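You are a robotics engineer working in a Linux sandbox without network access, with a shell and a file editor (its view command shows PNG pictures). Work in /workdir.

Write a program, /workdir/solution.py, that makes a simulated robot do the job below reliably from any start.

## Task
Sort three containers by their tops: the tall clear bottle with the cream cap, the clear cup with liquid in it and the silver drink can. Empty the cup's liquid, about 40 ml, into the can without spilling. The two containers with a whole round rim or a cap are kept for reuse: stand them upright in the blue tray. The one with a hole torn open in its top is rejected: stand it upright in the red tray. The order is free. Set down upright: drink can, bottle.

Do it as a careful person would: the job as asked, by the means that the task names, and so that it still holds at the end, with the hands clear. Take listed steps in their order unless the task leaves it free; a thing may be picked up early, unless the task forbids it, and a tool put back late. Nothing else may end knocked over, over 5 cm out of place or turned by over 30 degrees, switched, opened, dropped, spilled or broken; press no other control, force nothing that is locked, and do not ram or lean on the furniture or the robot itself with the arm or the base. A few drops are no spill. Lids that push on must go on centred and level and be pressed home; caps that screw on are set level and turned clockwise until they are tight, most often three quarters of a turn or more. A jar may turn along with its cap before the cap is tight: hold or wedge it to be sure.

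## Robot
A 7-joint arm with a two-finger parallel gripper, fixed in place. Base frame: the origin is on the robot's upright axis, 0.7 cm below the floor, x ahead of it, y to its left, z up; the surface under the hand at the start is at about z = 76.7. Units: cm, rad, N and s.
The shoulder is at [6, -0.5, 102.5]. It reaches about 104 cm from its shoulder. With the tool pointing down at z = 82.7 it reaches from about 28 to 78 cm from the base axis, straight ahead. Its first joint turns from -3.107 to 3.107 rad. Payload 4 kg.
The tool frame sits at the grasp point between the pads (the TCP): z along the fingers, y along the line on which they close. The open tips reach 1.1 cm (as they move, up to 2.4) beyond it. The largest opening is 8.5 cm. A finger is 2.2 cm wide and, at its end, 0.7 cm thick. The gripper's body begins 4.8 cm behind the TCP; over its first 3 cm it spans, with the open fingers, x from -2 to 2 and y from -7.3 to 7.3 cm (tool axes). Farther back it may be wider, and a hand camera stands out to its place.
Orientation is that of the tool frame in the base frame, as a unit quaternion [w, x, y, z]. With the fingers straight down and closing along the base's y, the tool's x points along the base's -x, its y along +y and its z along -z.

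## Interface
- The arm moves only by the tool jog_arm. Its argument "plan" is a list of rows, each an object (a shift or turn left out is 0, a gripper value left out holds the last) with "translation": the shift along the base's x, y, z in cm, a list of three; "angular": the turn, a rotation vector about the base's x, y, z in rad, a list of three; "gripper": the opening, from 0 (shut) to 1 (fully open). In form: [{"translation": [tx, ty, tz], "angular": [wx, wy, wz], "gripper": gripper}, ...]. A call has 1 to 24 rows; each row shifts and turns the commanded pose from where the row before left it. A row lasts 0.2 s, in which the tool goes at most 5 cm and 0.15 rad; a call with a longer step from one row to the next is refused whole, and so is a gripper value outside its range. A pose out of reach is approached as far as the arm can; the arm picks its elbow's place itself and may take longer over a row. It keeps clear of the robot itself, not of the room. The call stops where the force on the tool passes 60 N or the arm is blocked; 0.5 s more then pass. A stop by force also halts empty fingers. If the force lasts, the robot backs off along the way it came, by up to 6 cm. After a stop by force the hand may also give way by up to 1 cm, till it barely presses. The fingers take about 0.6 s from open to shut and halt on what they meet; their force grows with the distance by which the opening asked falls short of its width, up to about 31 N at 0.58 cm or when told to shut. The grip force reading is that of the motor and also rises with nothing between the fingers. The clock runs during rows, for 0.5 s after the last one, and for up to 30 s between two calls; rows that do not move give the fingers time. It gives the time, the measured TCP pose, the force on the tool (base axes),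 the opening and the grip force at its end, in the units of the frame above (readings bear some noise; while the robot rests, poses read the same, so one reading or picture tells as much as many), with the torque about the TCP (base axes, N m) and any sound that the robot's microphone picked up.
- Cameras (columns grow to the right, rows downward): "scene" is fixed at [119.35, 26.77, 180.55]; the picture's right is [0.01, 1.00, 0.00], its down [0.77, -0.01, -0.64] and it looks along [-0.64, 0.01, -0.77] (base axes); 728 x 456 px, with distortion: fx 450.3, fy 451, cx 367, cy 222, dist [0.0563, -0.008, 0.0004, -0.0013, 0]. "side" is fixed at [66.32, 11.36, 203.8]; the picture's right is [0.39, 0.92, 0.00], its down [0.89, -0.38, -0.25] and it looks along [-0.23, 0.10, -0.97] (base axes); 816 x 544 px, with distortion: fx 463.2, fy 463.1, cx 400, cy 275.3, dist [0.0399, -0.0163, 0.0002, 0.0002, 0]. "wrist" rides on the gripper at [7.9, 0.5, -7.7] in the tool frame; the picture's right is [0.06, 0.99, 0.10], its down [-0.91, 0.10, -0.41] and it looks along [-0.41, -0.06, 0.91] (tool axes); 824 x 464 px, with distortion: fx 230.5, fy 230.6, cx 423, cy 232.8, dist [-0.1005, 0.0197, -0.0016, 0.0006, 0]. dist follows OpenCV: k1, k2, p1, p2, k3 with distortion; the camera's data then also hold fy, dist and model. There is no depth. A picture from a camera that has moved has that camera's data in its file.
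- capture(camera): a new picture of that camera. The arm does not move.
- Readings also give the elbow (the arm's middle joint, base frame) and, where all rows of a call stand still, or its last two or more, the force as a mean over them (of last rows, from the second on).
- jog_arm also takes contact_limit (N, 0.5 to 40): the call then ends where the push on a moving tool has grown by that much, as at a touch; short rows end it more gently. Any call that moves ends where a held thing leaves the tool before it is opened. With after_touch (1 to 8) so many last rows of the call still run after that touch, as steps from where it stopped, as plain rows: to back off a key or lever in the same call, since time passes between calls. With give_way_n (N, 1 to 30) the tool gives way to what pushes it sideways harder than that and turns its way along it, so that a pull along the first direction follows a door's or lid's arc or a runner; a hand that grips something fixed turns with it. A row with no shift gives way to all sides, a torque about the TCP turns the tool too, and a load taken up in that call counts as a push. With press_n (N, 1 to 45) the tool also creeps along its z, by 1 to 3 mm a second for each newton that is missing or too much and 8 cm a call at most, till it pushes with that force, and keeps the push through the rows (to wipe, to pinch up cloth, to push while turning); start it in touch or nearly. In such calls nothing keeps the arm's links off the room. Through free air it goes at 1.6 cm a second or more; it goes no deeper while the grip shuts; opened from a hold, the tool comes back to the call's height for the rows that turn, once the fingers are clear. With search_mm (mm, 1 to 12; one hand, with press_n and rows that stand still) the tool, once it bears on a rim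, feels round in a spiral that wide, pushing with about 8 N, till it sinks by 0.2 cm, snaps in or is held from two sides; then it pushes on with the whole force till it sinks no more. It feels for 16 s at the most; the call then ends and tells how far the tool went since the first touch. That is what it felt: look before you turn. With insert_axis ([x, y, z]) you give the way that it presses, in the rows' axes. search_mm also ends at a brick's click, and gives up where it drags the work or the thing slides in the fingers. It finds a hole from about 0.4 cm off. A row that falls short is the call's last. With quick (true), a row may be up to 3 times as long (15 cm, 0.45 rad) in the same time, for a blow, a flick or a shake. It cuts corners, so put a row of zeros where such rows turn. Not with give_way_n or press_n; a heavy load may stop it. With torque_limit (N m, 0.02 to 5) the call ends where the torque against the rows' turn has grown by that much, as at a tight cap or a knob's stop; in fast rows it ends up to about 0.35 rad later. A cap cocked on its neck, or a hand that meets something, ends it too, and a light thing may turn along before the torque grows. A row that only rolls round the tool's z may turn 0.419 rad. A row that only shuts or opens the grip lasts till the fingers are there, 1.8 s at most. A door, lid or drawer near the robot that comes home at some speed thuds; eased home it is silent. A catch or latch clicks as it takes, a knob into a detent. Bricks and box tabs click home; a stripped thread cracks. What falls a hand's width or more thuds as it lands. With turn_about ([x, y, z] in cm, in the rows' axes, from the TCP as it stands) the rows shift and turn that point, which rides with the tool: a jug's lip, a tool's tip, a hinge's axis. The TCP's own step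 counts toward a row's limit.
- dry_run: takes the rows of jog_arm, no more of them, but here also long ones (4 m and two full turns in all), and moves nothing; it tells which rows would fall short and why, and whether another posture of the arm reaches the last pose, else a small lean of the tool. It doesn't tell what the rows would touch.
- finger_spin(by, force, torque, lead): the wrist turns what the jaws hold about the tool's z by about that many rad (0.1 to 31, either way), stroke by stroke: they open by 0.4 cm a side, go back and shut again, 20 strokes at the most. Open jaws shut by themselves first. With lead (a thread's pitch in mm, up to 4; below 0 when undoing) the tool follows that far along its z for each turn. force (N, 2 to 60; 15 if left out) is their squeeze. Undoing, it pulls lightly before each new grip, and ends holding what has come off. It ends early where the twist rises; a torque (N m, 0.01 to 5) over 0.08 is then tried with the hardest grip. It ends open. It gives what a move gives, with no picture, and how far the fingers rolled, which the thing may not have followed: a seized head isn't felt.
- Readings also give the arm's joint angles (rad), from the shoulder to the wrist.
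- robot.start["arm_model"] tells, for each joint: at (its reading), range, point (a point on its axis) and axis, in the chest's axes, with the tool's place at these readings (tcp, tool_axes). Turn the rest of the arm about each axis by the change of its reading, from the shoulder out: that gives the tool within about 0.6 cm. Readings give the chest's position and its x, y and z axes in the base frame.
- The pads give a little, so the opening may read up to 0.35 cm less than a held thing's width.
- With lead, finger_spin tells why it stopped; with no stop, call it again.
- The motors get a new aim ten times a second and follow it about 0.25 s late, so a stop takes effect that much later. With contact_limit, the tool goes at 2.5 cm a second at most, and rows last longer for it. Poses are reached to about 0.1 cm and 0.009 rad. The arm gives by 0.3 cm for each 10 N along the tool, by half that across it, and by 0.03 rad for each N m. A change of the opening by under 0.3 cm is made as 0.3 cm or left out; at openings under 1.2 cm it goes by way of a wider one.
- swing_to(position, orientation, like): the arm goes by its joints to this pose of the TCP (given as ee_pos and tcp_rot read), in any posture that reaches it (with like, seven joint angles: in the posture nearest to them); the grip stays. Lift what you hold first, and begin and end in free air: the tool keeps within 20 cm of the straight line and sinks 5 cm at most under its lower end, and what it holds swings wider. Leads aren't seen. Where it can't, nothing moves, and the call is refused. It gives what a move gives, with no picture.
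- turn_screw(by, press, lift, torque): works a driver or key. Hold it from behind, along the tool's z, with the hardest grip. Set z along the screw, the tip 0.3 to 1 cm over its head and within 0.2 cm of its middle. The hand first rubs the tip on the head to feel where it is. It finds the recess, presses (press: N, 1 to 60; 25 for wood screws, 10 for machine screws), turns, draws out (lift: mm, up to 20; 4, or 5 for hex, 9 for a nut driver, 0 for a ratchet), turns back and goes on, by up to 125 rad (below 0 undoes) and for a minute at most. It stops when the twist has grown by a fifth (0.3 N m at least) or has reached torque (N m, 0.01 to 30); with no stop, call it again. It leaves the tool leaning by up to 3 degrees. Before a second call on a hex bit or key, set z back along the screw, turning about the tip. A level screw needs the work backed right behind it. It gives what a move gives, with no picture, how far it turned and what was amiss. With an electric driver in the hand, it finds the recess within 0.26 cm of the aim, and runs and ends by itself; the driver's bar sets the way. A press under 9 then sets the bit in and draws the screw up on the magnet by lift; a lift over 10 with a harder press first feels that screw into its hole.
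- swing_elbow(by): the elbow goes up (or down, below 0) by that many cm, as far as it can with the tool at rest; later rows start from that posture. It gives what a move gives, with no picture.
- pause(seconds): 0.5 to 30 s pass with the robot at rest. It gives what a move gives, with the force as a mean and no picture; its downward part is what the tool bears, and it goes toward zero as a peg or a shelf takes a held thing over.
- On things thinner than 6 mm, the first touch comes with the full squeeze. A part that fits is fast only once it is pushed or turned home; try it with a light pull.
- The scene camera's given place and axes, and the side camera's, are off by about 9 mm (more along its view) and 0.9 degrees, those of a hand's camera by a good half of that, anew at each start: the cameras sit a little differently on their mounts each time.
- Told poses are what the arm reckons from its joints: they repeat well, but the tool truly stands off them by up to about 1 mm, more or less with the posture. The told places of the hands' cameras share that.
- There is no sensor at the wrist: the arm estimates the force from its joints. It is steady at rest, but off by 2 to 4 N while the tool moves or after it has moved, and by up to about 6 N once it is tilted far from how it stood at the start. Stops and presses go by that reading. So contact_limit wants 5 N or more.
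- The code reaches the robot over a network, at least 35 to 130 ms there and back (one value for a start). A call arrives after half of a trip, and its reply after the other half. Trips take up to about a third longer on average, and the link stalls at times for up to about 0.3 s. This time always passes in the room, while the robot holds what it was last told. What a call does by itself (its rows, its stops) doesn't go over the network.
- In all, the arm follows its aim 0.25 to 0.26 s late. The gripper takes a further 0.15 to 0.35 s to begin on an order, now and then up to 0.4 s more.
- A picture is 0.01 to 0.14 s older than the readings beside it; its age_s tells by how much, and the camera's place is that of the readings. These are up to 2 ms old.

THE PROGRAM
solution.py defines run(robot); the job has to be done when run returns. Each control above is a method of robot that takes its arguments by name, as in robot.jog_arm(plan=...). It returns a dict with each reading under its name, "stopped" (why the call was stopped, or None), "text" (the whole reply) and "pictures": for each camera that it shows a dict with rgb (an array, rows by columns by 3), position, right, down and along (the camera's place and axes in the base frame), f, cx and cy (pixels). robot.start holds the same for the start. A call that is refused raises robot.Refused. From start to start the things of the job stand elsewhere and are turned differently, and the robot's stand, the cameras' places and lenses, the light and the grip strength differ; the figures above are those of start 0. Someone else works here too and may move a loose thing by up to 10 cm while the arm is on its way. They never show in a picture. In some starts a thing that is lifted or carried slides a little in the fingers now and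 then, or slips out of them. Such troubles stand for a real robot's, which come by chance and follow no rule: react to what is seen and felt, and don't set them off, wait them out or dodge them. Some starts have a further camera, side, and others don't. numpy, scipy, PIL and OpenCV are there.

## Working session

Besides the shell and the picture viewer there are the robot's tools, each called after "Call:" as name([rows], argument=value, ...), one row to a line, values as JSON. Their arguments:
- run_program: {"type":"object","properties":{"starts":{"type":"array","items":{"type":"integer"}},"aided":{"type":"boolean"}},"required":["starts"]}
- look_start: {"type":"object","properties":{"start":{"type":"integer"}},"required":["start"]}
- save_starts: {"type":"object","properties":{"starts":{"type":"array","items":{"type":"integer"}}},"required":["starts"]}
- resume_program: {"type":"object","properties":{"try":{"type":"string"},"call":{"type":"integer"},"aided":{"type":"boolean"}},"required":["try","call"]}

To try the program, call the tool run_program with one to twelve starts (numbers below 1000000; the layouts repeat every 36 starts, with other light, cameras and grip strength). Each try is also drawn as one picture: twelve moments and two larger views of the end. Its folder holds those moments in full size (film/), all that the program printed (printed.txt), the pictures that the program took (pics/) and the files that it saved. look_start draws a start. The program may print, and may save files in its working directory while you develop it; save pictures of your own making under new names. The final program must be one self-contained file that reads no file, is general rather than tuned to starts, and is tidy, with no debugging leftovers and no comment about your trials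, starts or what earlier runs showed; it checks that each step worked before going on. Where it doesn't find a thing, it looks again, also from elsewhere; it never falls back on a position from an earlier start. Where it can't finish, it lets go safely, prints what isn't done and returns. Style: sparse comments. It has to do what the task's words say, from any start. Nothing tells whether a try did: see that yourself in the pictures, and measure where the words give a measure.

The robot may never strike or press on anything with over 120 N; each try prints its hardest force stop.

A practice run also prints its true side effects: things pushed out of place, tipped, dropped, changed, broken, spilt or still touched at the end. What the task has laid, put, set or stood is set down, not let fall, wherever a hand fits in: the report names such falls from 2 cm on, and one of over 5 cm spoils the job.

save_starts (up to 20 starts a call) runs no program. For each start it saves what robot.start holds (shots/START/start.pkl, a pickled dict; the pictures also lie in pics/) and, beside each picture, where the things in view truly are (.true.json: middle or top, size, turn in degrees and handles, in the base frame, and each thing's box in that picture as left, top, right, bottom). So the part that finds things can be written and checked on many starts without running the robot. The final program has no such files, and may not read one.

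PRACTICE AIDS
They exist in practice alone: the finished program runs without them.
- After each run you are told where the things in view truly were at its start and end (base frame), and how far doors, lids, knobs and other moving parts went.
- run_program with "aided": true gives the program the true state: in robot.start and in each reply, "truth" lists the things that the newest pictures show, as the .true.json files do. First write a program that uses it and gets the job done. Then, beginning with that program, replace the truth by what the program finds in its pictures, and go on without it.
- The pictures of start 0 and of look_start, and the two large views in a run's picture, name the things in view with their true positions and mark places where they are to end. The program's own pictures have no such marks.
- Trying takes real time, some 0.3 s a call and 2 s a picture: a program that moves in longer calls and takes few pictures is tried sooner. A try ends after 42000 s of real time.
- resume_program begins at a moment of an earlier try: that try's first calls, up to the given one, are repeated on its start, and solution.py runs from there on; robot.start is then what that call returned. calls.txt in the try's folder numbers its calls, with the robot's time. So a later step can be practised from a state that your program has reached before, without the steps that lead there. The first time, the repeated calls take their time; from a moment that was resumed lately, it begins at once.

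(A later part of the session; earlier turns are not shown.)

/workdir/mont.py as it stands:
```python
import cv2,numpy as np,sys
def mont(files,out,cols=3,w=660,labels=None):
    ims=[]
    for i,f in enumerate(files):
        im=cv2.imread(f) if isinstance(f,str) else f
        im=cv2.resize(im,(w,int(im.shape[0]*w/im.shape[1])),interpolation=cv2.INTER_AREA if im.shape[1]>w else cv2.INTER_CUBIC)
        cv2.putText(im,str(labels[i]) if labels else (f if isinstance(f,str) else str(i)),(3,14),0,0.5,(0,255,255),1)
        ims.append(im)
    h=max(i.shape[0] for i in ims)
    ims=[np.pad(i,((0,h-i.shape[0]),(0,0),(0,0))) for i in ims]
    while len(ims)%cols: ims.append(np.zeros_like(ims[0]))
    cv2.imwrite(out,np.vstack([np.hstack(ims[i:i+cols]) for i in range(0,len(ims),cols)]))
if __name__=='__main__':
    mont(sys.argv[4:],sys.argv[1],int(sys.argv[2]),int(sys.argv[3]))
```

```bash
cd /workdir && cat > base.py <<'E'
import numpy as np, pickle
from scipy.spatial.transform import Rotation as Rot
np.set_printoptions(precision=3,suppress=True)
SH=np.array([6,0,102.47]); L1,L2,L3=42.08,31.44,30.95
LIM=np.array([3.054,2.199,3.054,2.53,3.054,2.042,3.054])
def rot_of(r):
    q=r['tcp_rot']; return Rot.from_quat([q[1],q[2],q[3],q[0]]).as_matrix()
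def quat_of(R):
    q=Rot.from_matrix(R).as_quat(); return [float(q[3]),float(q[0]),float(q[1]),float(q[2])]
def Rz(a): c,s=np.cos(a),np.sin(a); return np.array([[c,-s,0],[s,c,0],[0,0,1]])
def Ry(a): c,s=np.cos(a),np.sin(a); return np.array([[c,0,s],[0,1,0],[-s,0,c]])
def tool(az,pitch):
    return Rz(np.radians(az))@Ry(np.radians(90+pitch))@np.diag([-1.,-1,1])
def ik(p,R):
    w=np.array(p)-L3*R[:,2]-SH; d=np.linalg.norm(w)
    c=(d*d-L1*L1-L2*L2)/(2*L1*L2)
    if abs(c)>1: return None
    q4=np.arccos(c); q1=np.arctan2(w[1],w[0])
    q2=np.arctan2(np.hypot(w[0],w[1]),w[2])-np.arctan2(L2*np.sin(q4),L1+L2*c)
    M=(Rz(q1)@Ry(q2+q4)).T@R@np.diag([-1.,-1,1])
    b=np.arccos(np.clip(M[2,2],-1,1)); a=np.arctan2(M[1,2],M[0,2]); g=np.arctan2(M[2,1],-M[2,0])
    return np.array([q1,q2,0,q4,-a,b,-g])
class Arm:
    def __init__(s,robot): s.robot=robot; s.r=robot.start; s.n=0
    @property
    def p(s): return np.array(s.r['ee_pos'],float)
    @property
    def R(s): return rot_of(s.r)
    def go(s,p=None,R=None,g=None,step=4.,turn=0.14,**kw):
        d=np.zeros(3) if p is None else np.array(p,float)-s.p
        w=np.zeros(3) if R is None else Rot.from_matrix(R@s.R.T).as_rotvec()
        n=int(max(1,np.ceil(np.linalg.norm(d)/step),np.ceil(np.linalg.norm(w)/turn)))
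        row={'translation':(d/n).tolist(),'angular':(w/n).tolist()}
        if g is not None: row['gripper']=g
        while n>0:
            s.r=s.robot.jog_arm(plan=[row]*min(n,24),**kw); n-=24
            if s.r['stopped']: print('STOP',s.r['stopped']); break
            if 'out of reach' in s.r['text']: print(s.r['text']); break
        return s.r
    def swing(s,p,R):
        q=ik(p,R)
        try: s.r=s.robot.swing_to(position=list(map(float,p)),orientation=quat_of(R),like=q.tolist())
        except s.robot.Refused as e: print('refused',q,e)
        print('swing',q,s.r['joint angles'],s.p-p,s.r['t'],s.r['stopped'])
    def snap(s,name,cam='wrist'):
        r=s.robot.capture(camera=cam); r['ee_pos']=s.r['ee_pos']; r['tcp_rot']=s.r['tcp_rot']; r['q']=s.r['joint angles']
        pickle.dump(r,open(f'{s.n:02d}_{name}.pkl','wb')); s.n+=1
        return r
    def show(s,tag): print(tag,' | '.join(l for l in s.r['text'].split('\n') if not l.startswith(('chest','elbow','joints allow'))))
def truth(r): return {t['name']:t for t in r['truth']}
CAM=np.array([7.9,0,-7.8])
def view(target,az,pitch,dist,off=12):
    R=tool(az,pitch); d=tool(az,pitch+25-off)[:,2]
    return np.array(target)-dist*d-R@CAM,R
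def azim(p): return np.degrees(np.arctan2(p[1],p[0]-6))
E
cat base.py > solution.py; cat >> solution.py <<'E'
def run(robot):
    A=Arm(robot)
    T=truth(robot.start)
    can=np.array(T['empty drink can']['centre'])+[0,0,7.3]; cup=np.array(T['alcohol dipping cup']['centre'])+[0,0,3]; bot=np.array(T['alcohol bottle']['centre'])+[0,0,8]
    a0=azim(bot)
    for da,pitch,r in ((-40,70,38),(0,60,44),(45,60,48)):
        a=np.radians(a0+da)
        A.swing([6+r*np.cos(a),r*np.sin(a),115],tool(a0+da,pitch)); A.snap('survey')
    for da,pitch,d in ((70,80,16),(0,80,15),(-70,80,16),(-90,55,17),(-90,110,17)):
        A.swing(*view(can+[0,0,6],azim(can)+da,pitch,d)); A.go(A.p-[0,0,6]); A.snap('can'); A.go(A.p+[0,0,6])
    for da,pitch,d in ((0,80,16),(70,80,16),(90,50,16),(90,25,17)):
        A.swing(*view(cup+[0,0,16],azim(cup)+da,pitch,d)); A.go(A.p-[0,0,16]); A.show('c'); A.snap('cup'); A.r=robot.pause(seconds=1); A.show('c');A.snap('cup'); A.go(A.p+[0,0,16])
    for da,pitch,d in ((0,40,28),(20,45,18),(-20,25,17),(0,5,17)):
        A.swing(*view(bot+[0,0,6],azim(bot)+da,pitch,d)); A.go(A.p-[0,0,6]); A.snap('bot'); A.go(A.p+[0,0,6])
E
```

```text
(no output)
```

Call:
run_program(starts=[0], aided=true)

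```text
start 0: the program ran to its end; ended at 120 s after 66 calls; force stops 0; side effects: none; picture: runs/004_start0/film.png
truly, at the start (base frame, cm): alcohol dipping cup middle [38.8, -4.4, 79.7], turned -113.0 degrees; empty drink can middle [30.3, 12.0, 84.0], turned 58.0 degrees; blue sorting tray middle [39.7, 37.9, 78.7], turned -9.0 degrees; red sorting tray middle [30.7, 69.4, 78.7], turned 176.0 degrees; alcohol bottle middle [86.7, 24.3, 86.3], turned -157.0 degrees
truly, at the end (base frame, cm): alcohol dipping cup middle [38.8, -4.4, 79.7], turned -113.0 degrees; empty drink can middle [30.3, 12.0, 84.0], turned 58.0 degrees; blue sorting tray middle [39.7, 37.9, 78.7], turned -9.0 degrees; red sorting tray middle [30.7, 69.4, 78.7], turned 176.0 degrees; alcohol bottle middle [86.7, 24.3, 86.3], turned -157.0 degrees; bottle cap middle [86.7, 24.3, 94.5], turned -157.0 degrees; grey phone board middle [78.8, 21.8, 78.1], turned -91.0 degrees; dark green phone board middle [75.3, 24.0, 78.0], turned -91.0 degrees; cream side rail middle [76.6, 26.9, 78.0], turned -93.0 degrees; grey USB plug middle [63.0, 24.5, 84.0], turned -1.0 degrees; black iron plug middle [66.6, 24.4, 79.8], turned -1.0 degrees; white phone charger middle [63.0, 24.5, 80.9], turned -1.0 degrees; long blue tablet board middle [86.5, 28.3, 78.0], turned -91.0 degrees; small blue contact board middle [79.5, 33.7, 78.2], turned -101.0 degrees; black precision screwdriver middle [82.8, 32.4, 78.4], turned -103.0 degrees; white charging lead middle [62.5, 15.6, 81.0]
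truly, parts that move: heating plate switch turns from -11 (shut) to 11 (open) degrees: -11 at the start, -11 to -11 on the way, -11 at the end; power strip switch turns from -11 (shut) to 11 (open) degrees: -11 at the start, -11 to -11 on the way, -11 at the end; soldering iron switch turns from -11 (shut) to 11 (open) degrees: -11 at the start, -11 to -11 on the way, -11 at the end
.016, 0.15, 1.826, -0.18, 1.304, 1.609] [ 0.032 -0.02   0.035] 64.1 None
c t: 65.5 | ee_pos: [36.19, -9.35, 89.6] | tcp_rot: [-0.046, 0.853, 0.515, 0.074] | force: [0.2, -0.1, 1.3] | torque: [-0.04, 0.01, -0.12] | grip_width: 8.51 | grip_force: 0.2 | joint angles: [-0.361, 0.237, 0.136, 2.169, -0.3, 0.763, 1.801]
c t: 67.2 | ee_pos: [36.17, -9.38, 89.61] | tcp_rot: [-0.044, 0.853, 0.515, 0.075] | force: [0.1, -0.3, 1.5] | mean force: [0.08, -0.31, 1.55] | torque: [-0.03, 0.01, -0.16] | grip_width: 8.51 | grip_force: 0.1 | joint angles: [-0.363, 0.236, 0.136, 2.171, -0.302, 0.761, 1.803]
swing [-0.839  0.396  0.     1.697 -0.511  1.55   2.421] [-0.845, 0.396, -0.003, 1.696, -0.508, 1.552, 2.423] [ 0.004 -0.012  0.007] 71.8 None
c t: 73.2 | ee_pos: [37.67, -12.59, 85.87] | tcp_rot: [-0.226, 0.707, 0.619, 0.257] | force: [-0.3, -0.6, 2.8] | torque: [-0.16, -0.26, 0.04] | grip_width: 8.51 | grip_force: 0.0 | joint angles: [-0.864, 0.665, -0.033, 1.883, -0.546, 1.15, 2.642]
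c t: 75.0 | ee_pos: [37.67, -12.61, 85.92] | tcp_rot: [-0.225, 0.707, 0.619, 0.256] | force: [-0.4, -0.5, 2.7] | mean force: [-0.37, -0.47, 2.69] | torque: [-0.17, -0.29, 0.05] | grip_width: 8.51 | grip_force: 0.1 | joint angles: [-0.862, 0.661, -0.031, 1.885, -0.545, 1.148, 2.641]
swing [-0.984  0.725  0.     1.629 -0.654  1.756  2.646] [-1.011, 0.728, -0.037, 1.632, -0.642, 1.744, 2.632] [-0.025 -0.01  -0.04 ] 78.1 None
c t: 79.5 | ee_pos: [37.56, -13.96, 82.66] | tcp_rot: [-0.355, 0.634, 0.555, 0.406] | force: [-3.1, 0.0, 3.7] | torque: [-0.33, -0.25, -0.48] | grip_width: 8.51 | grip_force: 0.0 | joint angles: [-1.007, 1.04, -0.031, 1.642, -0.625, 1.485, 2.827]
c t: 81.2 | ee_pos: [37.55, -13.97, 82.75] | tcp_rot: [-0.354, 0.635, 0.555, 0.405] | force: [-3.0, 0.0, 3.7] | mean force: [-3.03, 0.0, 3.73] | torque: [-0.29, -0.29, -0.5] | grip_width: 8.51 | grip_force: 0.1 | joint angles: [-1.005, 1.035, -0.031, 1.646, -0.625, 1.482, 2.826]
swing [ 0.292  0.362  0.     1.543 -0.     0.364  0.   ] [0.314, 0.361, 0.033, 1.541, -0.033, 0.37, 0.03] [-0.034 -0.04   0.034] 91.2 None
swing [ 0.098  0.658  0.     1.217 -0.638  0.661  0.933] [0.099, 0.658, 0.005, 1.215, -0.635, 0.663, 0.93] [-0.011  0.031  0.047] 96.8 None
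swing [ 0.551  0.704  0.     1.604  1.919  0.583 -2.267] [0.525, 0.709, -0.044, 1.595, 1.906, 0.607, -2.232] [ 0.03   0.033 -0.02 ] 109.1 None
swing [ 0.292  0.891  0.     1.871  3.142  1.105 -3.142] [0.752, 1.012, 0.714, 1.89, 0.026, -1.11, -0.602] [ 0.03  -0.    -0.014] 117.6 None
```

```bash
cd /workdir; head -12 runs/004_start0/printed.txt | cut -c1-200; cat > crop.py <<'E'
import pickle,glob,sys,cv2
from mont import mont
fs=sys.argv[6:]; x0,x1,y0,y1,cols=map(int,sys.argv[1:6])
ims=[list(pickle.load(open(f,'rb'))['pictures'].values())[0]['rgb'][y0:y1,x0:x1,::-1].copy() for f in fs]
mont(ims,'v/a.png',cols,1800//cols,[f.split('/',1)[1] for f in fs])
E
python3 crop.py 300 540 70 310 4 runs/004_start0/{03,04,05,06,07,08,10,12,14,17,18,19}*.pkl
```

```text
swing [-0.406 -0.096  0.     1.675  0.     1.213  0.   ] [-0.3, -0.098, 0.099, 1.676, 0.007, 1.216, -0.007] [ 0.024 -0.015  0.03 ] 9.2 None
swing [ 0.292 -0.067  0.     1.722  0.     0.963  0.   ] [0.175, -0.063, -0.103, 1.717, -0.019, 0.965, 0.021] [0.039 0.004 0.01 ] 11.8 None
swing [1.078 0.029 0.    1.629 0.    0.96  0.   ] [1.018, 0.03, -0.063, 1.628, 0.005, 0.958, -0.002] [-0.034  0.024  0.02 ] 14.7 None
swing [ 0.043 -0.105  0.     1.987 -0.182  1.276  1.692] [0.066, -0.106, 0.028, 1.988, -0.182, 1.274, 1.691] [ 0.039 -0.005  0.015] 20.5 None
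swing [ 0.459 -0.345  0.     2.185 -0.     1.127  0.   ] [0.424, -0.344, -0.014, 2.185, -0.01, 1.127, 0.023] [-0.003  0.007  0.004] 28.2 None
swing [ 0.874 -0.105  0.     1.987  0.182  1.276 -1.692] [0.764, -0.105, -0.091, 1.984, 0.171, 1.271, -1.665] [-0.001 -0.002 -0.005] 36.0 None
swing [ 1.226  0.25   0.     1.845  0.427  1.505 -2.467] [1.187, 0.251, -0.045, 1.845, 0.436, 1.51, -2.477] [-0.026 -0.021 -0.001] 41.2 None
swing [ 0.113 -0.035  0.     1.88  -0.331  1.427 -1.156] [0.082, -0.031, -0.023, 1.876, -0.332, 1.433, -1.145] [-0.001 -0.056  0.05 ] 47.9 None
swing [-0.133 -0.2    0.     2.015  0.     1.152 -0.   ] [-0.106, -0.199, 0.026, 2.014, 0.007, 1.155, -0.007] [-0.001 -0.023  0.055] 54.1 None
c t: 55.5 | ee_pos: [33.21, -3.67, 89.64] | tcp_rot: [0.006, 0.994, -0.069, 0.084] | force: [-2.2, 0.3, 3.2] | torque: [0.2, -0.14, -0.05] | grip_width: 8.51 | grip_force: 0.0 | joint angles: [-0.108,
c t: 57.2 | ee_pos: [33.24, -3.68, 89.67] | tcp_rot: [0.006, 0.994, -0.069, 0.085] | force: [-2.2, 0.2, 3.2] | mean force: [-2.13, 0.21, 3.16] | torque: [0.2, -0.15, -0.04] | grip_width: 8.51 | grip_f
swing [-0.471  0.019  0.     1.823 -0.181  1.301  1.608] [-0.326, 0.016, 0.15, 1.826, -0.18, 1.304, 1.609] [ 0.032 -0.02   0.035] 64.1 None
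```

View /workdir/v/a.png

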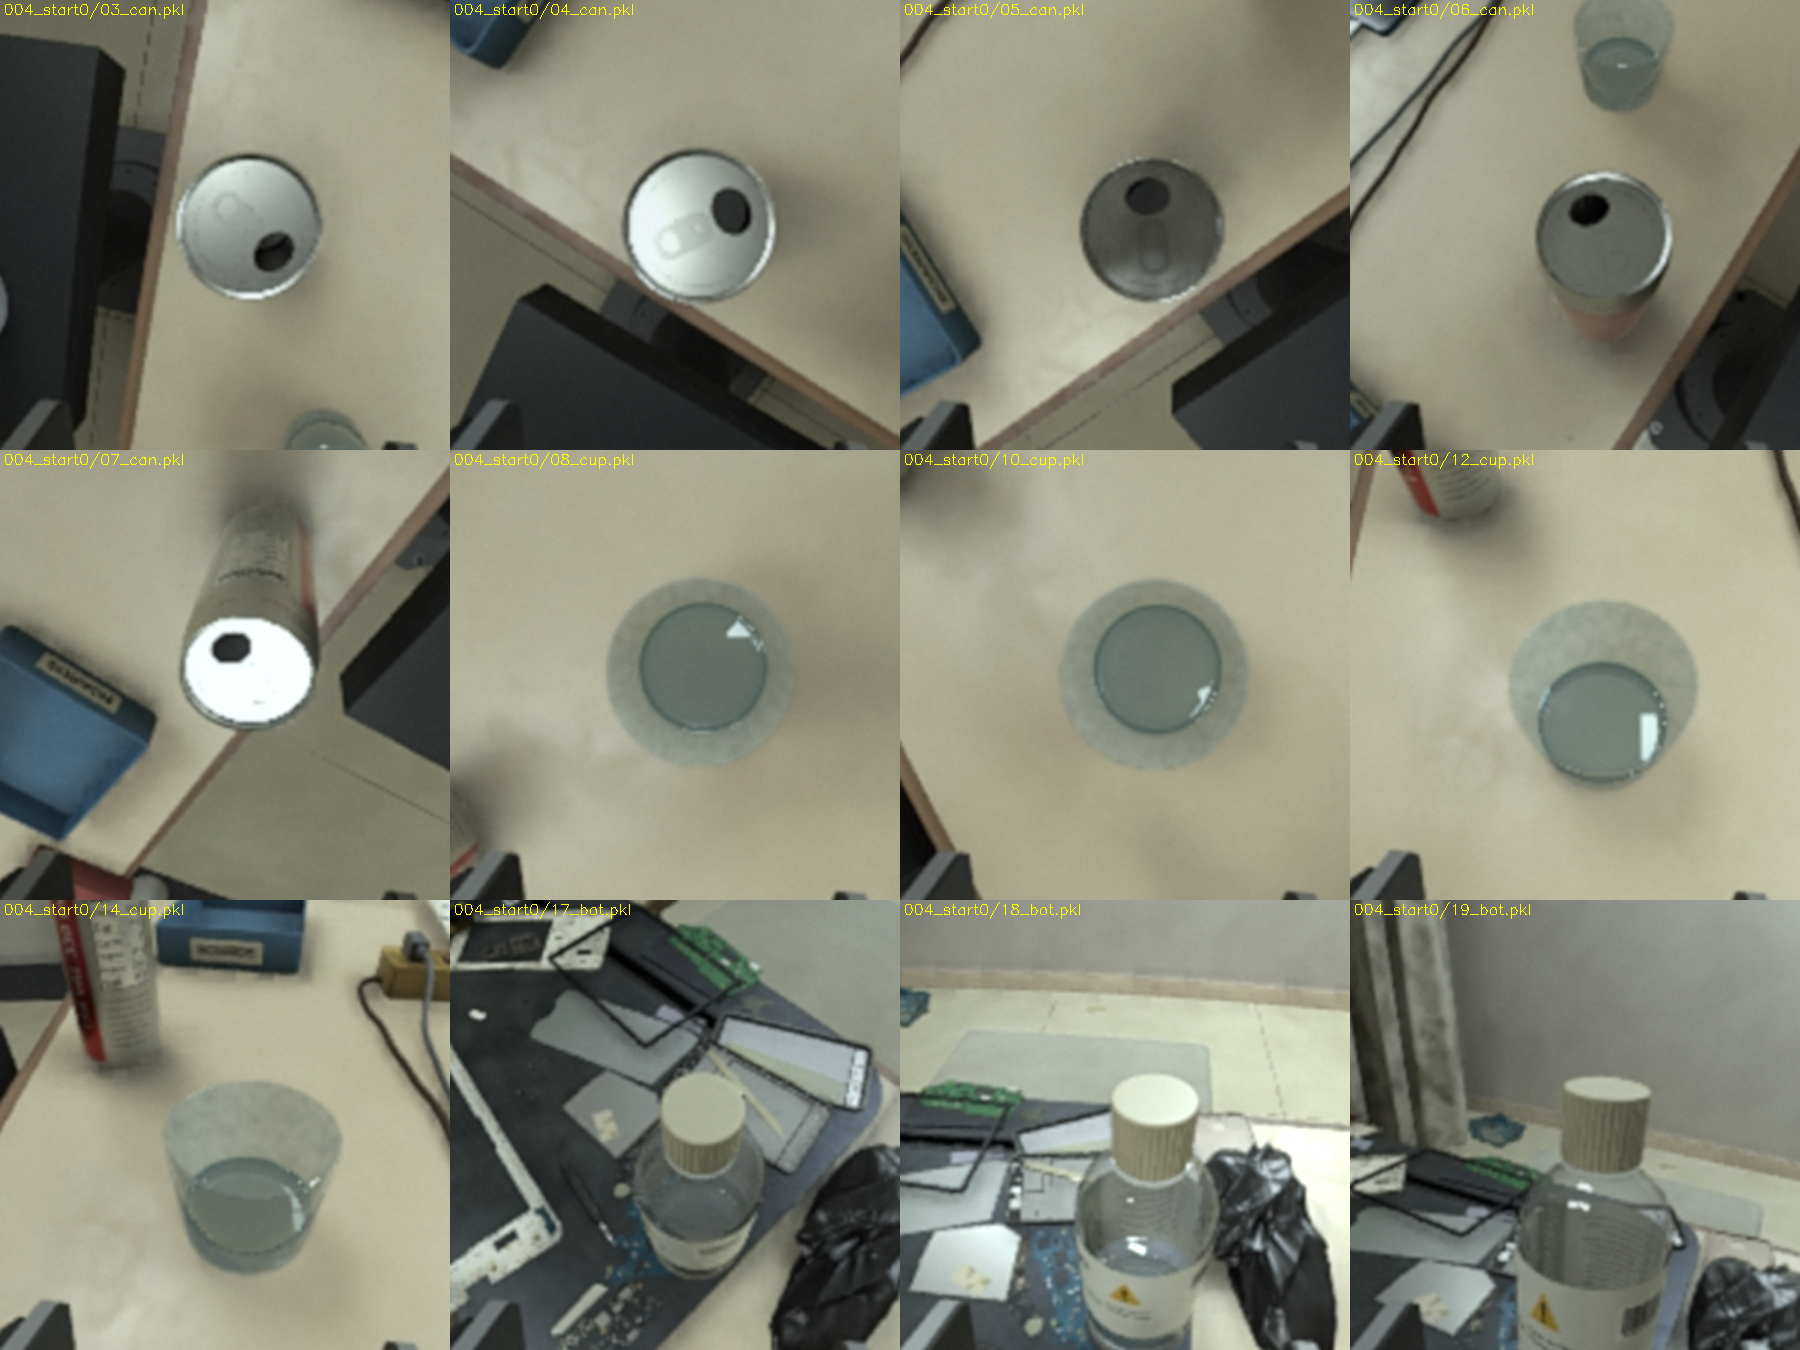

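```bash
cd /workdir && cat > vis0.py <<'E'
import numpy as np, cv2, pickle, glob, sys, time
from scipy.spatial.transform import Rotation as Rot
from scipy.optimize import least_squares
from scipy.sparse import coo_matrix
from scipy.sparse.csgraph import connected_components
np.set_printoptions(precision=3,suppress=True,linewidth=160)
class View:
    def __init__(s,pic,mount=None):
        s.rgb=np.ascontiguousarray(pic['rgb'],np.uint8)
        s.K=np.array([[pic['f'],0,pic['cx']],[0,pic.get('fy',pic['f']),pic['cy']],[0,0,1]])
        s.dist=np.array(pic.get('dist',np.zeros(5)),float)
        s.p0=np.array(pic['position'],float)
        s.R0=Rot.from_matrix(np.column_stack([pic['right'],pic['down'],pic['along']])).as_matrix()
        s.mount=np.zeros(6) if mount is None else mount
    @property
    def p(s): return s.p0+s.R0@s.mount[:3]
    @property
    def R(s): return s.R0@Rot.from_rotvec(s.mount[3:]).as_matrix()
    def local(s,uv):
        n=cv2.undistortPointsIter(np.array(uv,float).reshape(-1,1,2),s.K,s.dist,None,None,(3,40,1e-8))[:,0]
        d=np.c_[n,np.ones(len(n))]
        return d/np.linalg.norm(d,axis=1,keepdims=True)
    def rays(s,uv): return s.local(uv)@s.R.T
    def on_plane(s,uv,z):
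        d=s.rays(uv); return s.p+d*((z-s.p[2])/d[:,2:])
    def project(s,P):
        c=(np.asarray(P,float)-s.p)@s.R
        z=np.maximum(c[...,2],1e-3); x,y=c[...,0]/z,c[...,1]/z
        r=x*x+y*y;k1,k2,p1,p2,k3=s.dist
        g=1+r*(k1+r*(k2+r*k3))
        u=x*g+2*p1*x*y+p2*(r+2*x*x);v=y*g+p1*(r+2*y*y)+2*p2*x*y
        return np.stack([s.K[0,0]*u+s.K[0,2],s.K[1,1]*v+s.K[1,2]],-1)
def calibrate(views,verbose=True):
    sift=cv2.SIFT_create(2500,contrastThreshold=0.02,enable_precise_upscale=True)
    F=[]
    for v in views:
        k,d=sift.detectAndCompute(cv2.cvtColor(v.rgb,cv2.COLOR_RGB2GRAY),None)
        d=np.sqrt(d/d.sum(1,keepdims=True))
        F.append((v.local([x.pt for x in k]),d))
    off=np.cumsum([0]+[len(f[0]) for f in F]);E=[]
    for i in range(len(views)):
        for j in range(i):
            a,b=F[i][0]@views[i].R.T,F[j][0]@views[j].R.T
            t=views[j].p-views[i].p
            if np.linalg.norm(t)<1: continue
            S=F[i][1]@F[j][1].T
            o=np.argsort(-S,1)[:,:2];n=np.arange(len(S));m=o[:,0]
            ok=((1-S[n,m])<0.6*(1-S[n,o[:,1]]))&(S.argmax(0)[m]==n)
            nrm=np.cross(a,b[m]);
            nn=np.cross(t,a);nn/=np.linalg.norm(nn,axis=1,keepdims=True)
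            ok&=np.abs((nn*b[m]).sum(1))<0.06
            E+=list(zip(n[ok]+off[i],m[ok]+off[j]))
    E=np.array(E);N=off[-1]
    _,lab=connected_components(coo_matrix((np.ones(len(E)),E.T),(N,N)),directed=False)
    vi=np.repeat(np.arange(len(views)),np.diff(off));L=np.vstack([f[0] for f in F])
    R0=np.array([v.R0 for v in views]);p0=np.array([v.p0 for v in views])
    keep=np.bincount(lab)[lab]>1
    x=np.zeros(6)
    def err(x,keep):
        _,tr=np.unique(lab[keep],return_inverse=True);w=vi[keep]
        d=np.einsum('nij,nj->ni',(R0@Rot.from_rotvec(x[3:]).as_matrix())[w],L[keep]);c=(p0+R0@x[:3])[w]
        M=np.eye(3)-d[:,:,None]*d[:,None];wt=np.ones(len(d))
        for _ in range(2):
            A=np.zeros((tr.max()+1,3,3));b=np.zeros((tr.max()+1,3));Mw=M*wt[:,None,None]
            np.add.at(A,tr,Mw);np.add.at(b,tr,np.einsum('nij,nj->ni',Mw,c))
            X=np.linalg.solve(A+1e-12*np.eye(3),b[...,None])[...,0]
            r=X[tr]-c;dep=np.maximum((r*d).sum(1),5);wt=(40/dep)**2
        return np.cross(r,d)/dep[:,None]*views[0].K[0,0],tr,X,dep
    for thr in (12,3,1.5,1.0):
        e,tr,X,dep=err(x,keep)
        bad=np.zeros(len(X),bool);bad[tr[(np.linalg.norm(e,axis=1)>thr)|(dep<12)]]=True
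        bad|=(X[:,2]<65)|(X[:,2]>100)
        keep[np.flatnonzero(keep)[bad[tr]]]=False
        s=least_squares(lambda x:np.r_[err(x,keep)[0].ravel(),0.3*x/[.4,.4,.4,.01,.01,.01]],x,loss='soft_l1',f_scale=0.3,x_scale=[1,1,1,.02,.02,.02])
        x=s.x
    e,tr,X,_=err(x,keep)
    if verbose: print(len(X),keep.sum(),'rms',np.sqrt((e**2).sum(1).mean()).round(3),x[:3],np.degrees(x[3:]),'sd',0.3*np.sqrt(np.diag(np.linalg.inv(s.jac.T@s.jac)))[:3],np.percentile(X[:,2],[10,25,50]))
    return x,X
def load(pat,mount=None):
    return [View(pickle.load(open(f,'rb'))['pictures']['wrist'],mount) for f in sorted(glob.glob(pat))]
if __name__=='__main__':
    V=load('runs/004_start0/*.pkl');S=load('shots/0/start.pkl')
    for idx in (range(20),range(0,20,2),range(1,20,2),[0,1,2],[0,1,2,3,4,5],[3,4,5,6,7],[0,1,2,16,17,18,19]):
        t=time.time();calibrate([V[i] for i in idx]);calibrate(S+[V[i] for i in idx]);print(list(idx),time.time()-t)
E
python3 vis0.py
```

```text
940 2385 rms 0.413 [ 0.063 -0.55  -0.289] [-0.729 -0.144 -0.072] sd [0.007 0.008 0.014] [76.375 77.256 77.973]
973 2476 rms 0.413 [ 0.085 -0.526 -0.255] [-0.657 -0.171 -0.085] sd [0.006 0.008 0.014] [76.361 77.349 77.987]
[0, 1, 2, 3, 4, 5, 6, 7, 8, 9, 10, 11, 12, 13, 14, 15, 16, 17, 18, 19] 11.156471252441406
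332 749 rms 0.363 [ 0.071 -0.606 -0.21 ] [-0.834 -0.131 -0.089] sd [0.011 0.017 0.027] [76.662 77.408 77.812]
401 911 rms 0.383 [ 0.091 -0.508 -0.116] [-0.609 -0.179 -0.133] sd [0.01  0.014 0.026] [76.504 77.383 77.777]
[0, 2, 4, 6, 8, 10, 12, 14, 16, 18] 3.876732110977173
328 705 rms 0.384 [ 0.102 -0.506 -0.299] [-0.608 -0.167 -0.058] sd [0.011 0.014 0.031] [76.158 77.531 78.08 ]
392 856 rms 0.388 [ 0.118 -0.48  -0.236] [-0.547 -0.203 -0.044] sd [0.009 0.012 0.024] [76.214 77.426 78.048]
[1, 3, 5, 7, 9, 11, 13, 15, 17, 19] 3.4224777221679688
253 543 rms 0.268 [-0.208 -0.425 -0.079] [-0.594 -0.181 -0.604] sd [0.183 0.291 0.177] [76.433 76.972 77.838]
313 701 rms 0.297 [ 0.171 -0.342 -0.463] [-0.585 -0.222 -0.267] sd [0.022 0.047 0.11 ] [76.789 77.419 78.202]
[0, 1, 2] 1.2035531997680664
332 736 rms 0.291 [ 0.085 -0.334 -0.511] [-0.584 -0.221 -0.384] sd [0.019 0.037 0.103] [76.937 77.49  78.337]
389 902 rms 0.324 [ 0.111 -0.424 -0.416] [-0.632 -0.196 -0.299] sd [0.016 0.031 0.094] [76.714 77.289 78.107]
[0, 1, 2, 3, 4, 5] 2.042675256729126
143 330 rms 0.397 [ 0.114 -0.418 -0.195] [-0.442 -0.339  0.362] sd [0.022 0.039 0.211] [75.422 76.726 78.25 ]
165 380 rms 0.379 [ 0.135 -0.393 -0.294] [-0.422 -0.377  0.378] sd [0.018 0.022 0.057] [75.524 76.67  78.125]
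[3, 4, 5, 6, 7] 1.2178611755371094
687 1733 rms 0.385 [-0.153 -0.656 -0.344] [-0.847 -0.011 -0.089] sd [0.017 0.019 0.019] [76.725 77.429 78.064]
728 1837 rms 0.407 [-0.034 -0.574 -0.252] [-0.704 -0.077 -0.062] sd [0.015 0.016 0.018] [76.678 77.453 78.031]
[0, 1, 2, 16, 17, 18, 19] 3.714137077331543
```

```bash
cd /workdir && cat > g0.py <<'E'
from vis0 import *
from mont import mont
V=load('runs/004_start0/*.pkl');S=load('shots/0/start.pkl')
m=np.r_[0.085,-0.526,-0.255,np.radians([-0.657,-0.171,-0.085])]
for v in V: v.mount=m
TH=np.linspace(0,2*np.pi,72,endpoint=False)
def ring(x): return np.c_[x[0]+x[3]*np.cos(TH),x[1]+x[3]*np.sin(TH),x[2]+0*TH]
def fit(views,x,spans=(6,4,2,2)):
    x=np.array(x,float)
    for sp in spans:
        O=[]
        for v in views:
            uv=v.project(ring(x));t=np.roll(uv,-1,0)-np.roll(uv,1,0);n=t[:,::-1]*[1,-1];n/=np.linalg.norm(n,axis=1,keepdims=True)
            s=np.arange(-sp-1,sp+1.01,.25);P=(uv[:,None]+s[None,:,None]*n[:,None]).astype(np.float32)
            I=cv2.remap(v.rgb.astype(np.float32),P[...,0],P[...,1],cv2.INTER_CUBIC)
            g=np.linalg.norm(I[:,8:]-I[:,:-8],axis=2);k=g.argmax(1)
            O.append((uv+s[4:-4][k][:,None]*n,n))
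        r=least_squares(lambda x:np.concatenate([((v.project(ring(x))-o)*n).sum(1) for v,(o,n) in zip(views,O)]),x,loss='cauchy',f_scale=.5);x=r.x
    print(x,np.median(abs(r.fun)));return x
can=fit(V[3:8],[30.3,12,91.3,2.65])
h=V[4].on_plane([[300+(731-450)/1.875,70+211/1.875]],91)[0]
h=fit(V[3:8],[*h,0.78]);print(h-can,np.degrees(np.arctan2(*(h-can)[1::-1])))
fit(V[9:16:2],[38.8,-4.4,82.7,3.4])
fit(V[9:14:2],[38.8,-4.4,78.5,2.9],(3,2,2))
fit(V[16:20],[86.7,24.3,95.8,1.65],(3,2,2))
for v in V[3:8]: print(fit([v],h,(2,))[:0],end='')
# side plane through bottle
ims=[]
for v,c,z0 in ((V[19],[86.7,24.3],77.9),(V[18],[86.7,24.3],77.9),(V[15],[38.8,-4.4],76.7),(V[15],[30.3,12],76.7)):
    d=np.r_[c,0]-v.p;d[2]=0;d/=np.linalg.norm(d);e=np.array([d[1],-d[0],0])
    a,b=np.meshgrid(np.arange(-5,5,.025),np.arange(20,-2,-.025))
    uv=v.project(np.r_[c,z0]+a[...,None]*e+b[...,None]*[0,0,1]).astype(np.float32)
    im=cv2.remap(v.rgb,uv[...,0],uv[...,1],cv2.INTER_CUBIC)[...,::-1].copy()
    im[::40,::4]=(0,0,255);im[::4,::40]=(0,0,255)
    for k in range(0,20,2): cv2.putText(im,str(k),(0,800-40*k),0,.5,(0,255,0))
    ims.append(im)
cv2.imwrite('v/a.png',np.hstack(ims))
E
python3 g0.py
```

```text
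[30.301 12.014 90.751  2.591] 0.7788894876465797
[31.389 11.371 90.76   0.705] 0.7493075760409592
[ 1.088 -0.643  0.009 -1.886] -30.55936708086137
[38.856 -4.375 82.699  3.455] 0.37691282539554793
[38.894 -4.353 78.437  2.966] 0.25062835834491215
[86.7   24.221 96.001  1.586] 0.2886130386778448
[33.869  2.167 18.166  3.906] 0.6565985569864317
[][31.388 11.412 90.135  0.763] 0.712621509340509
[][31.315 11.248 92.799  0.63 ] 0.6943146846181494
[][ 28.447  15.298 102.345   0.207] 0.5177747519521569
[][13.835 67.241 -5.1    5.159] 0.5015657295273513
[]
```

View /workdir/v/a.png

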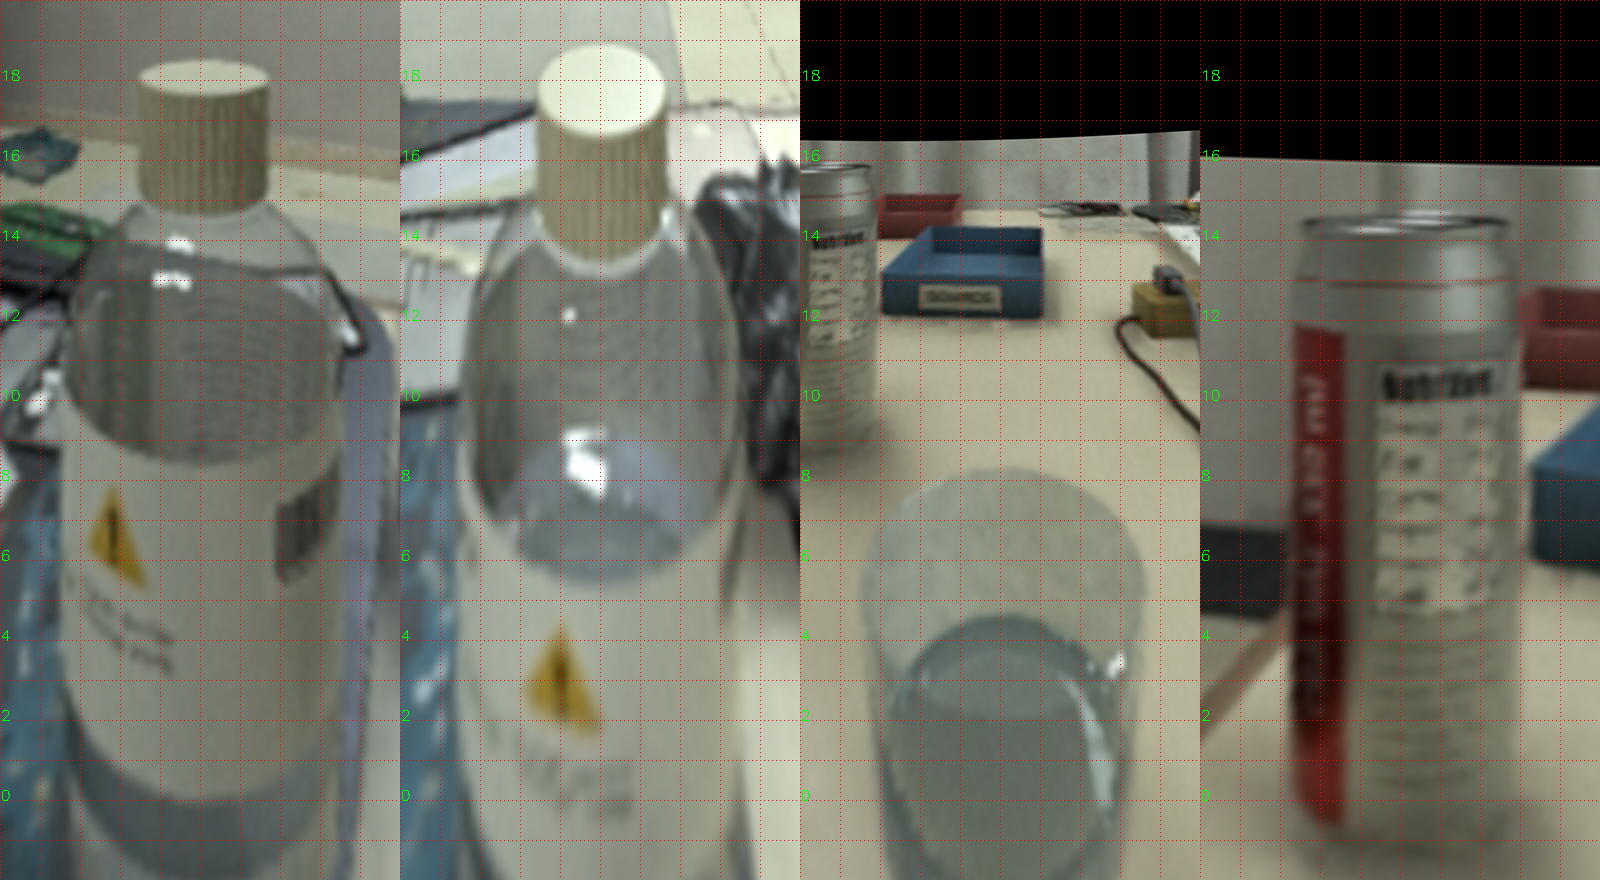

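```bash
cd /workdir && cat >> base.py <<'E'
def path(A,poses,**kw):
    p,R=A.p,A.R;rows=[]
    for p1,R1 in poses:
        rows.append({'translation':(p1-p).tolist(),'angular':Rot.from_matrix(R1@R.T).as_rotvec().tolist()});p,R=p1,R1
    for i in range(0,len(rows),24):
        A.r=A.robot.jog_arm(plan=rows[i:i+24],**kw)
        if A.r['stopped'] or 'out of reach' in A.r['text']: A.show('PATH');break
def tshow(r):
    for t in r['truth']:
        if t['name'] in('empty drink can','alcohol dipping cup','alcohol bottle') or 'size' not in t and 'corners' not in t and 'moves' not in t: print('   ',t)
E
cat base.py > solution.py; cat >> solution.py <<'E'
def run(robot):
    A=Arm(robot)
    T=truth(robot.start)
    c=T['empty drink can'];can=np.array(c['centre'])+[0,0,7.3]; cup=np.array(T['alcohol dipping cup']['centre'])+[0,0,3]
    hole=can+1.27*Rz(np.radians(c['yaw']-90))[:,0]
    az=azim(cup)+90;R=tool(az,45);g=cup-[0,0,2]
    A.swing(g-6*R[:,2]+[0,0,16],R);A.go(g-6*R[:,2]);A.go(g,step=1.5);A.snap('pre')
    A.r=robot.jog_arm(plan=[{'gripper':0.85}]);A.show('g')
    A.r=robot.jog_arm(plan=[{'gripper':0.78}]);A.show('g')
    A.r=robot.jog_arm(plan=[{'gripper':0.70}]);A.show('g');tshow(A.snap('grip'))
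    A.go(g+[0,0,14],step=2);A.show('lift');tshow(A.snap('lift'))
    lip=R.T@(cup+3.45*Rz(np.radians(az))[:,0]-g)
    az=azim(can)+90;u=Rz(np.radians(az))[:,0]
    def pose(t):
        R=tool(az,45+t);L=hole-0.3*u+[0,0,np.interp(t,[0,45,60,80,120],[7,2.0,1.2,0.8,0.8])]
        return L-R@lip,R
    A.go(*pose(0),step=2,turn=.07);A.snap('t0')
    t0=0
    for t1 in (45,55,60,65,70,75,80,85,90,100,110):
        path(A,[pose(t) for t in np.linspace(t0,t1,24 if t0==0 else 8)[1:]]);t0=t1
        A.show(t1);tshow(A.snap(f't{t1}'))
    A.r=robot.pause(seconds=2);A.snap('end');A.snap('end','scene')
    path(A,[pose(t) for t in np.linspace(t0,0,24)[1:]]);tshow(A.snap('back'))
E
sed -i "s/for t in r\['truth'\]:/for t in r.get('truth',[]):/" base.py solution.py
```

```text
(no output)
```

Call:
run_program(starts=[0], aided=true)

```text
start 0: the program ran to its end; ended at 62 s after 39 calls; force stops 0; side effects: rinse cup is still touched; picture: runs/005_start0/film.png
truly, at the start (base frame, cm): alcohol dipping cup middle [38.8, -4.4, 79.7], turned -113.0 degrees; empty drink can middle [30.3, 12.0, 84.0], turned 58.0 degrees; blue sorting tray middle [39.7, 37.9, 78.7], turned -9.0 degrees; red sorting tray middle [30.7, 69.4, 78.7], turned 176.0 degrees; alcohol bottle middle [86.7, 24.3, 86.3], turned -157.0 degrees
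truly, at the end (base frame, cm): alcohol dipping cup middle [32.9, 7.9, 95.3], turned -79.0 degrees; empty drink can middle [30.3, 12.0, 84.0], turned 58.0 degrees; blue sorting tray middle [39.7, 37.9, 78.7], turned -9.0 degrees; red sorting tray middle [30.7, 69.4, 78.7], turned 176.0 degrees; alcohol bottle middle [86.7, 24.3, 86.3], turned -157.0 degrees; grey heating plate cord middle [55.2, -1.8, 77.4]; grey heating plate plug middle [55.2, 24.6, 79.8], turned -1.0 degrees; white charging lead middle [62.5, 15.6, 81.0]; power strip switch middle [59.3, 24.5, 79.6], turned to -11.0 degrees (shut -11.0, open 11.0); white charging plug middle [62.7, 2.5, 77.1], turned 84.0 degrees; grey USB plug middle [63.0, 24.5, 84.0], turned -1.0 degrees; yellow power strip middle [60.8, 24.5, 78.1], turned -1.0 degrees; white phone charger middle [63.0, 24.5, 80.9], turned -1.0 degrees; blue test phone middle [62.6, -5.2, 77.1], turned 89.0 degrees; brown power strip cord middle [52.5, -19.5, 77.3]; black iron plug middle [66.6, 24.4, 79.8], turned -1.0 degrees
truly, parts that move: heating plate switch turns from -11 (shut) to 11 (open) degrees: -11 at the start, -11 to -11 on the way, -11 at the end; power strip switch turns from -11 (shut) to 11 (open) degrees: -11 at the start, -11 to -11 on the way, -11 at the end
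6.7, 16.8], 'yaw': -157.0, 'tilt': 0, 'foot_top_z': [77.9, 94.7]}
90 t: 49.1 | ee_pos: [32.47, 9.29, 95.65] | tcp_rot: [0.325, 0.487, 0.786, -0.199] | force: [0.4, 0.9, 1.1] | torque: [0.15, 0.45, -0.07] | grip_width: 6.89 | grip_force: 29.5 | joint angles: [0.67, 0.377, -0.475, 2.128, 0.759, 1.363, 0.435]
    {'name': 'alcohol dipping cup', 'centre': [33.0, 8.3, 95.7], 'size': [7.0, 6.8, 6.0], 'yaw': -153.0, 'tilt': 90, 'foot_top_z': [91.4, 100.0]}
    {'name': 'empty drink can', 'centre': [30.3, 12.0, 84.0], 'size': [5.8, 5.7, 14.6], 'yaw': 58.0, 'tilt': 0, 'foot_top_z': [76.7, 91.3]}
    {'name': 'alcohol bottle', 'centre': [86.7, 24.3, 86.3], 'size': [6.7, 6.7, 16.8], 'yaw': -157.0, 'tilt': 0, 'foot_top_z': [77.9, 94.7]}
100 t: 51.2 | ee_pos: [32.07, 9.86, 95.86] | tcp_rot: [0.393, 0.469, 0.752, -0.244] | force: [-0.6, 0.3, 0.3] | torque: [0.06, 0.18, 0.12] | grip_width: 6.89 | grip_force: 29.9 | joint angles: [0.812, 0.515, -0.443, 2.093, 0.791, 1.511, 0.283]
    {'name': 'alcohol dipping cup', 'centre': [32.6, 8.9, 96.1], 'size': [7.0, 6.8, 6.0], 'yaw': 174.0, 'tilt': 100, 'foot_top_z': [91.4, 100.9]}
    {'name': 'empty drink can', 'centre': [30.3, 12.0, 84.0], 'size': [5.8, 5.7, 14.6], 'yaw': 58.0, 'tilt': 0, 'foot_top_z': [76.7, 91.3]}
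    {'name': 'alcohol bottle', 'centre': [86.7, 24.3, 86.3], 'size': [6.7, 6.7, 16.8], 'yaw': -157.0, 'tilt': 0, 'foot_top_z': [77.9, 94.7]}
110 t: 53.3 | ee_pos: [31.88, 10.42, 95.93] | tcp_rot: [0.457, 0.445, 0.715, -0.287] | force: [0.5, 0.7, 0.7] | torque: [0.2, 0.38, -0.2] | grip_width: 6.89 | grip_force: 29.5 | joint angles: [0.923, 0.654, -0.396, 2.058, 0.808, 1.634, 0.175]
    {'name': 'alcohol dipping cup', 'centre': [32.4, 9.6, 96.4], 'size': [7.0, 6.8, 6.0], 'yaw': 155.0, 'tilt': 110, 'foot_top_z': [91.3, 101.5]}
    {'name': 'empty drink can', 'centre': [30.3, 12.0, 84.0], 'size': [5.8, 5.7, 14.6], 'yaw': 58.0, 'tilt': 0, 'foot_top_z': [76.7, 91.3]}
    {'name': 'alcohol bottle', 'centre': [86.7, 24.3, 86.3], 'size': [6.7, 6.7, 16.8], 'yaw': -157.0, 'tilt': 0, 'foot_top_z': [77.9, 94.7]}
    {'name': 'alcohol dipping cup', 'centre': [32.9, 7.9, 95.3], 'size': [7.0, 6.8, 6.0], 'yaw': -79.0, 'tilt': 0, 'foot_top_z': [92.2, 98.3]}
    {'name': 'empty drink can', 'centre': [30.3, 12.0, 84.0], 'size': [5.8, 5.7, 14.6], 'yaw': 58.0, 'tilt': 0, 'foot_top_z': [76.7, 91.3]}
    {'name': 'alcohol bottle', 'centre': [86.7, 24.3, 86.3], 'size': [6.7, 6.7, 16.8], 'yaw': -157.0, 'tilt': 0, 'foot_top_z': [77.9, 94.7]}
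```

```bash
cd /workdir && grep -v -e bottle -e 'drink can' runs/005_start0/printed.txt | cut -c1-215 | head -20; ls runs/005_start0/*.pkl | xargs -n1 basename | tr '\n' ' '; python3 crop.py 260 580 100 400 4 runs/005_start0/{00,01,03,04,05,06,07,08,10,12,13,15}*.pkl
```

```text
swing [-0.802  0.406  0.     1.787 -0.589  1.515  2.448] [-0.812, 0.407, -0.012, 1.787, -0.585, 1.513, 2.442] [ 0.034  0.015 -0.023] 16.2 None
g t: 20.5 | ee_pos: [38.79, -4.38, 80.75] | tcp_rot: [-0.252, 0.695, 0.608, 0.288] | force: [-1.5, -2.0, 2.6] | mean force: [-1.49, -2.02, 2.61] | torque: [0.14, -0.41, -0.12] | grip_width: 7.24 | grip_force: 0.1 | 
g t: 21.5 | ee_pos: [38.79, -4.39, 80.77] | tcp_rot: [-0.251, 0.695, 0.609, 0.289] | force: [-1.3, -2.0, 2.6] | mean force: [-1.43, -2.1, 2.85] | torque: [0.15, -0.42, -0.11] | grip_width: 6.89 | grip_force: 17.9 | 
g t: 22.3 | ee_pos: [38.79, -4.39, 80.78] | tcp_rot: [-0.251, 0.695, 0.609, 0.289] | force: [-1.3, -2.2, 3.0] | mean force: [-1.34, -2.15, 2.8] | torque: [0.15, -0.44, -0.11] | grip_width: 6.89 | grip_force: 29.9 | 
    {'name': 'alcohol dipping cup', 'centre': [38.7, -4.4, 79.7], 'size': [7.0, 6.8, 6.0], 'yaw': -113.0, 'tilt': 0, 'foot_top_z': [76.7, 82.7]}
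lift t: 24.4 | ee_pos: [38.87, -4.41, 94.68] | tcp_rot: [-0.251, 0.695, 0.609, 0.289] | force: [-0.8, -0.4, 2.4] | torque: [-0.26, -0.28, -0.19] | grip_width: 6.89 | grip_force: 30.3 | joint angles: [-0.775, 0.468, 
    {'name': 'alcohol dipping cup', 'centre': [38.8, -4.4, 93.7], 'size': [7.0, 6.8, 6.0], 'yaw': -113.0, 'tilt': 0, 'foot_top_z': [90.6, 96.7]}
45 t: 32.2 | ee_pos: [33.24, 7.63, 94.48] | tcp_rot: [0.004, 0.526, 0.85, 0.002] | force: [-1.7, 0.1, 2.2] | torque: [0.18, -0.31, -0.02] | grip_width: 6.89 | grip_force: 29.1 | joint angles: [-0.04, 0.086, -0.333, 
    {'name': 'alcohol dipping cup', 'centre': [33.6, 6.9, 93.7], 'size': [7.0, 6.8, 6.0], 'yaw': -85.0, 'tilt': 45, 'foot_top_z': [88.6, 98.9]}
55 t: 34.3 | ee_pos: [33.14, 7.79, 94.35] | tcp_rot: [0.073, 0.525, 0.847, -0.048] | force: [-0.6, 0.6, -0.2] | torque: [0.05, -0.06, -0.1] | grip_width: 6.89 | grip_force: 29.9 | joint angles: [0.106, 0.096, -0.387
    {'name': 'alcohol dipping cup', 'centre': [33.5, 6.9, 93.8], 'size': [7.0, 6.8, 6.0], 'yaw': -89.0, 'tilt': 55, 'foot_top_z': [88.6, 99.0]}
60 t: 36.4 | ee_pos: [32.94, 7.95, 94.5] | tcp_rot: [0.111, 0.524, 0.842, -0.068] | force: [0.1, -1.2, -0.7] | torque: [0.18, -0.1, 0.04] | grip_width: 6.89 | grip_force: 29.4 | joint angles: [0.183, 0.103, -0.415, 
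    {'name': 'alcohol dipping cup', 'centre': [33.4, 7.1, 94.0], 'size': [7.0, 6.8, 6.0], 'yaw': -93.0, 'tilt': 60, 'foot_top_z': [88.8, 99.2]}
65 t: 38.5 | ee_pos: [33.02, 8.12, 94.7] | tcp_rot: [0.148, 0.521, 0.836, -0.09] | force: [0.5, -0.4, 0.3] | torque: [0.24, -0.07, -0.04] | grip_width: 6.89 | grip_force: 28.9 | joint angles: [0.264, 0.131, -0.44, 2
    {'name': 'alcohol dipping cup', 'centre': [33.5, 7.2, 94.3], 'size': [7.0, 6.8, 6.0], 'yaw': -97.0, 'tilt': 65, 'foot_top_z': [89.2, 99.5]}
70 t: 40.6 | ee_pos: [32.79, 8.37, 94.89] | tcp_rot: [0.184, 0.514, 0.83, -0.116] | force: [0.9, 1.3, 1.8] | torque: [0.04, 0.14, -0.01] | grip_width: 6.89 | grip_force: 29.4 | joint angles: [0.353, 0.169, -0.463, 2
    {'name': 'alcohol dipping cup', 'centre': [33.3, 7.4, 94.6], 'size': [7.0, 6.8, 6.0], 'yaw': -103.0, 'tilt': 70, 'foot_top_z': [89.6, 99.7]}
75 t: 42.8 | ee_pos: [32.8, 8.45, 94.97] | tcp_rot: [0.216, 0.51, 0.822, -0.134] | force: [1.4, 1.1, 1.8] | torque: [0.1, 0.22, -0.01] | grip_width: 6.89 | grip_force: 29.4 | joint angles: [0.426, 0.209, -0.473, 2.1
    {'name': 'alcohol dipping cup', 'centre': [33.3, 7.5, 94.8], 'size': [7.0, 6.8, 6.0], 'yaw': -110.0, 'tilt': 75, 'foot_top_z': [89.9, 99.7]}
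80 t: 44.9 | ee_pos: [32.67, 8.79, 95.17] | tcp_rot: [0.258, 0.504, 0.809, -0.159] | force: [-1.3, -1.0, 2.1] | torque: [0.38, 0.08, 0.15] | grip_width: 6.89 | grip_force: 30.1 | joint angles: [0.524, 0.269, -0.48, 
00_pre.pkl 01_grip.pkl 02_lift.pkl 03_t0.pkl 04_t45.pkl 05_t55.pkl 06_t60.pkl 07_t65.pkl 08_t70.pkl 09_t75.pkl 10_t80.pkl 11_t85.pkl 12_t90.pkl 13_t100.pkl 14_t110.pkl 15_end.pkl 16_end.pkl 17_back.pkl 
```

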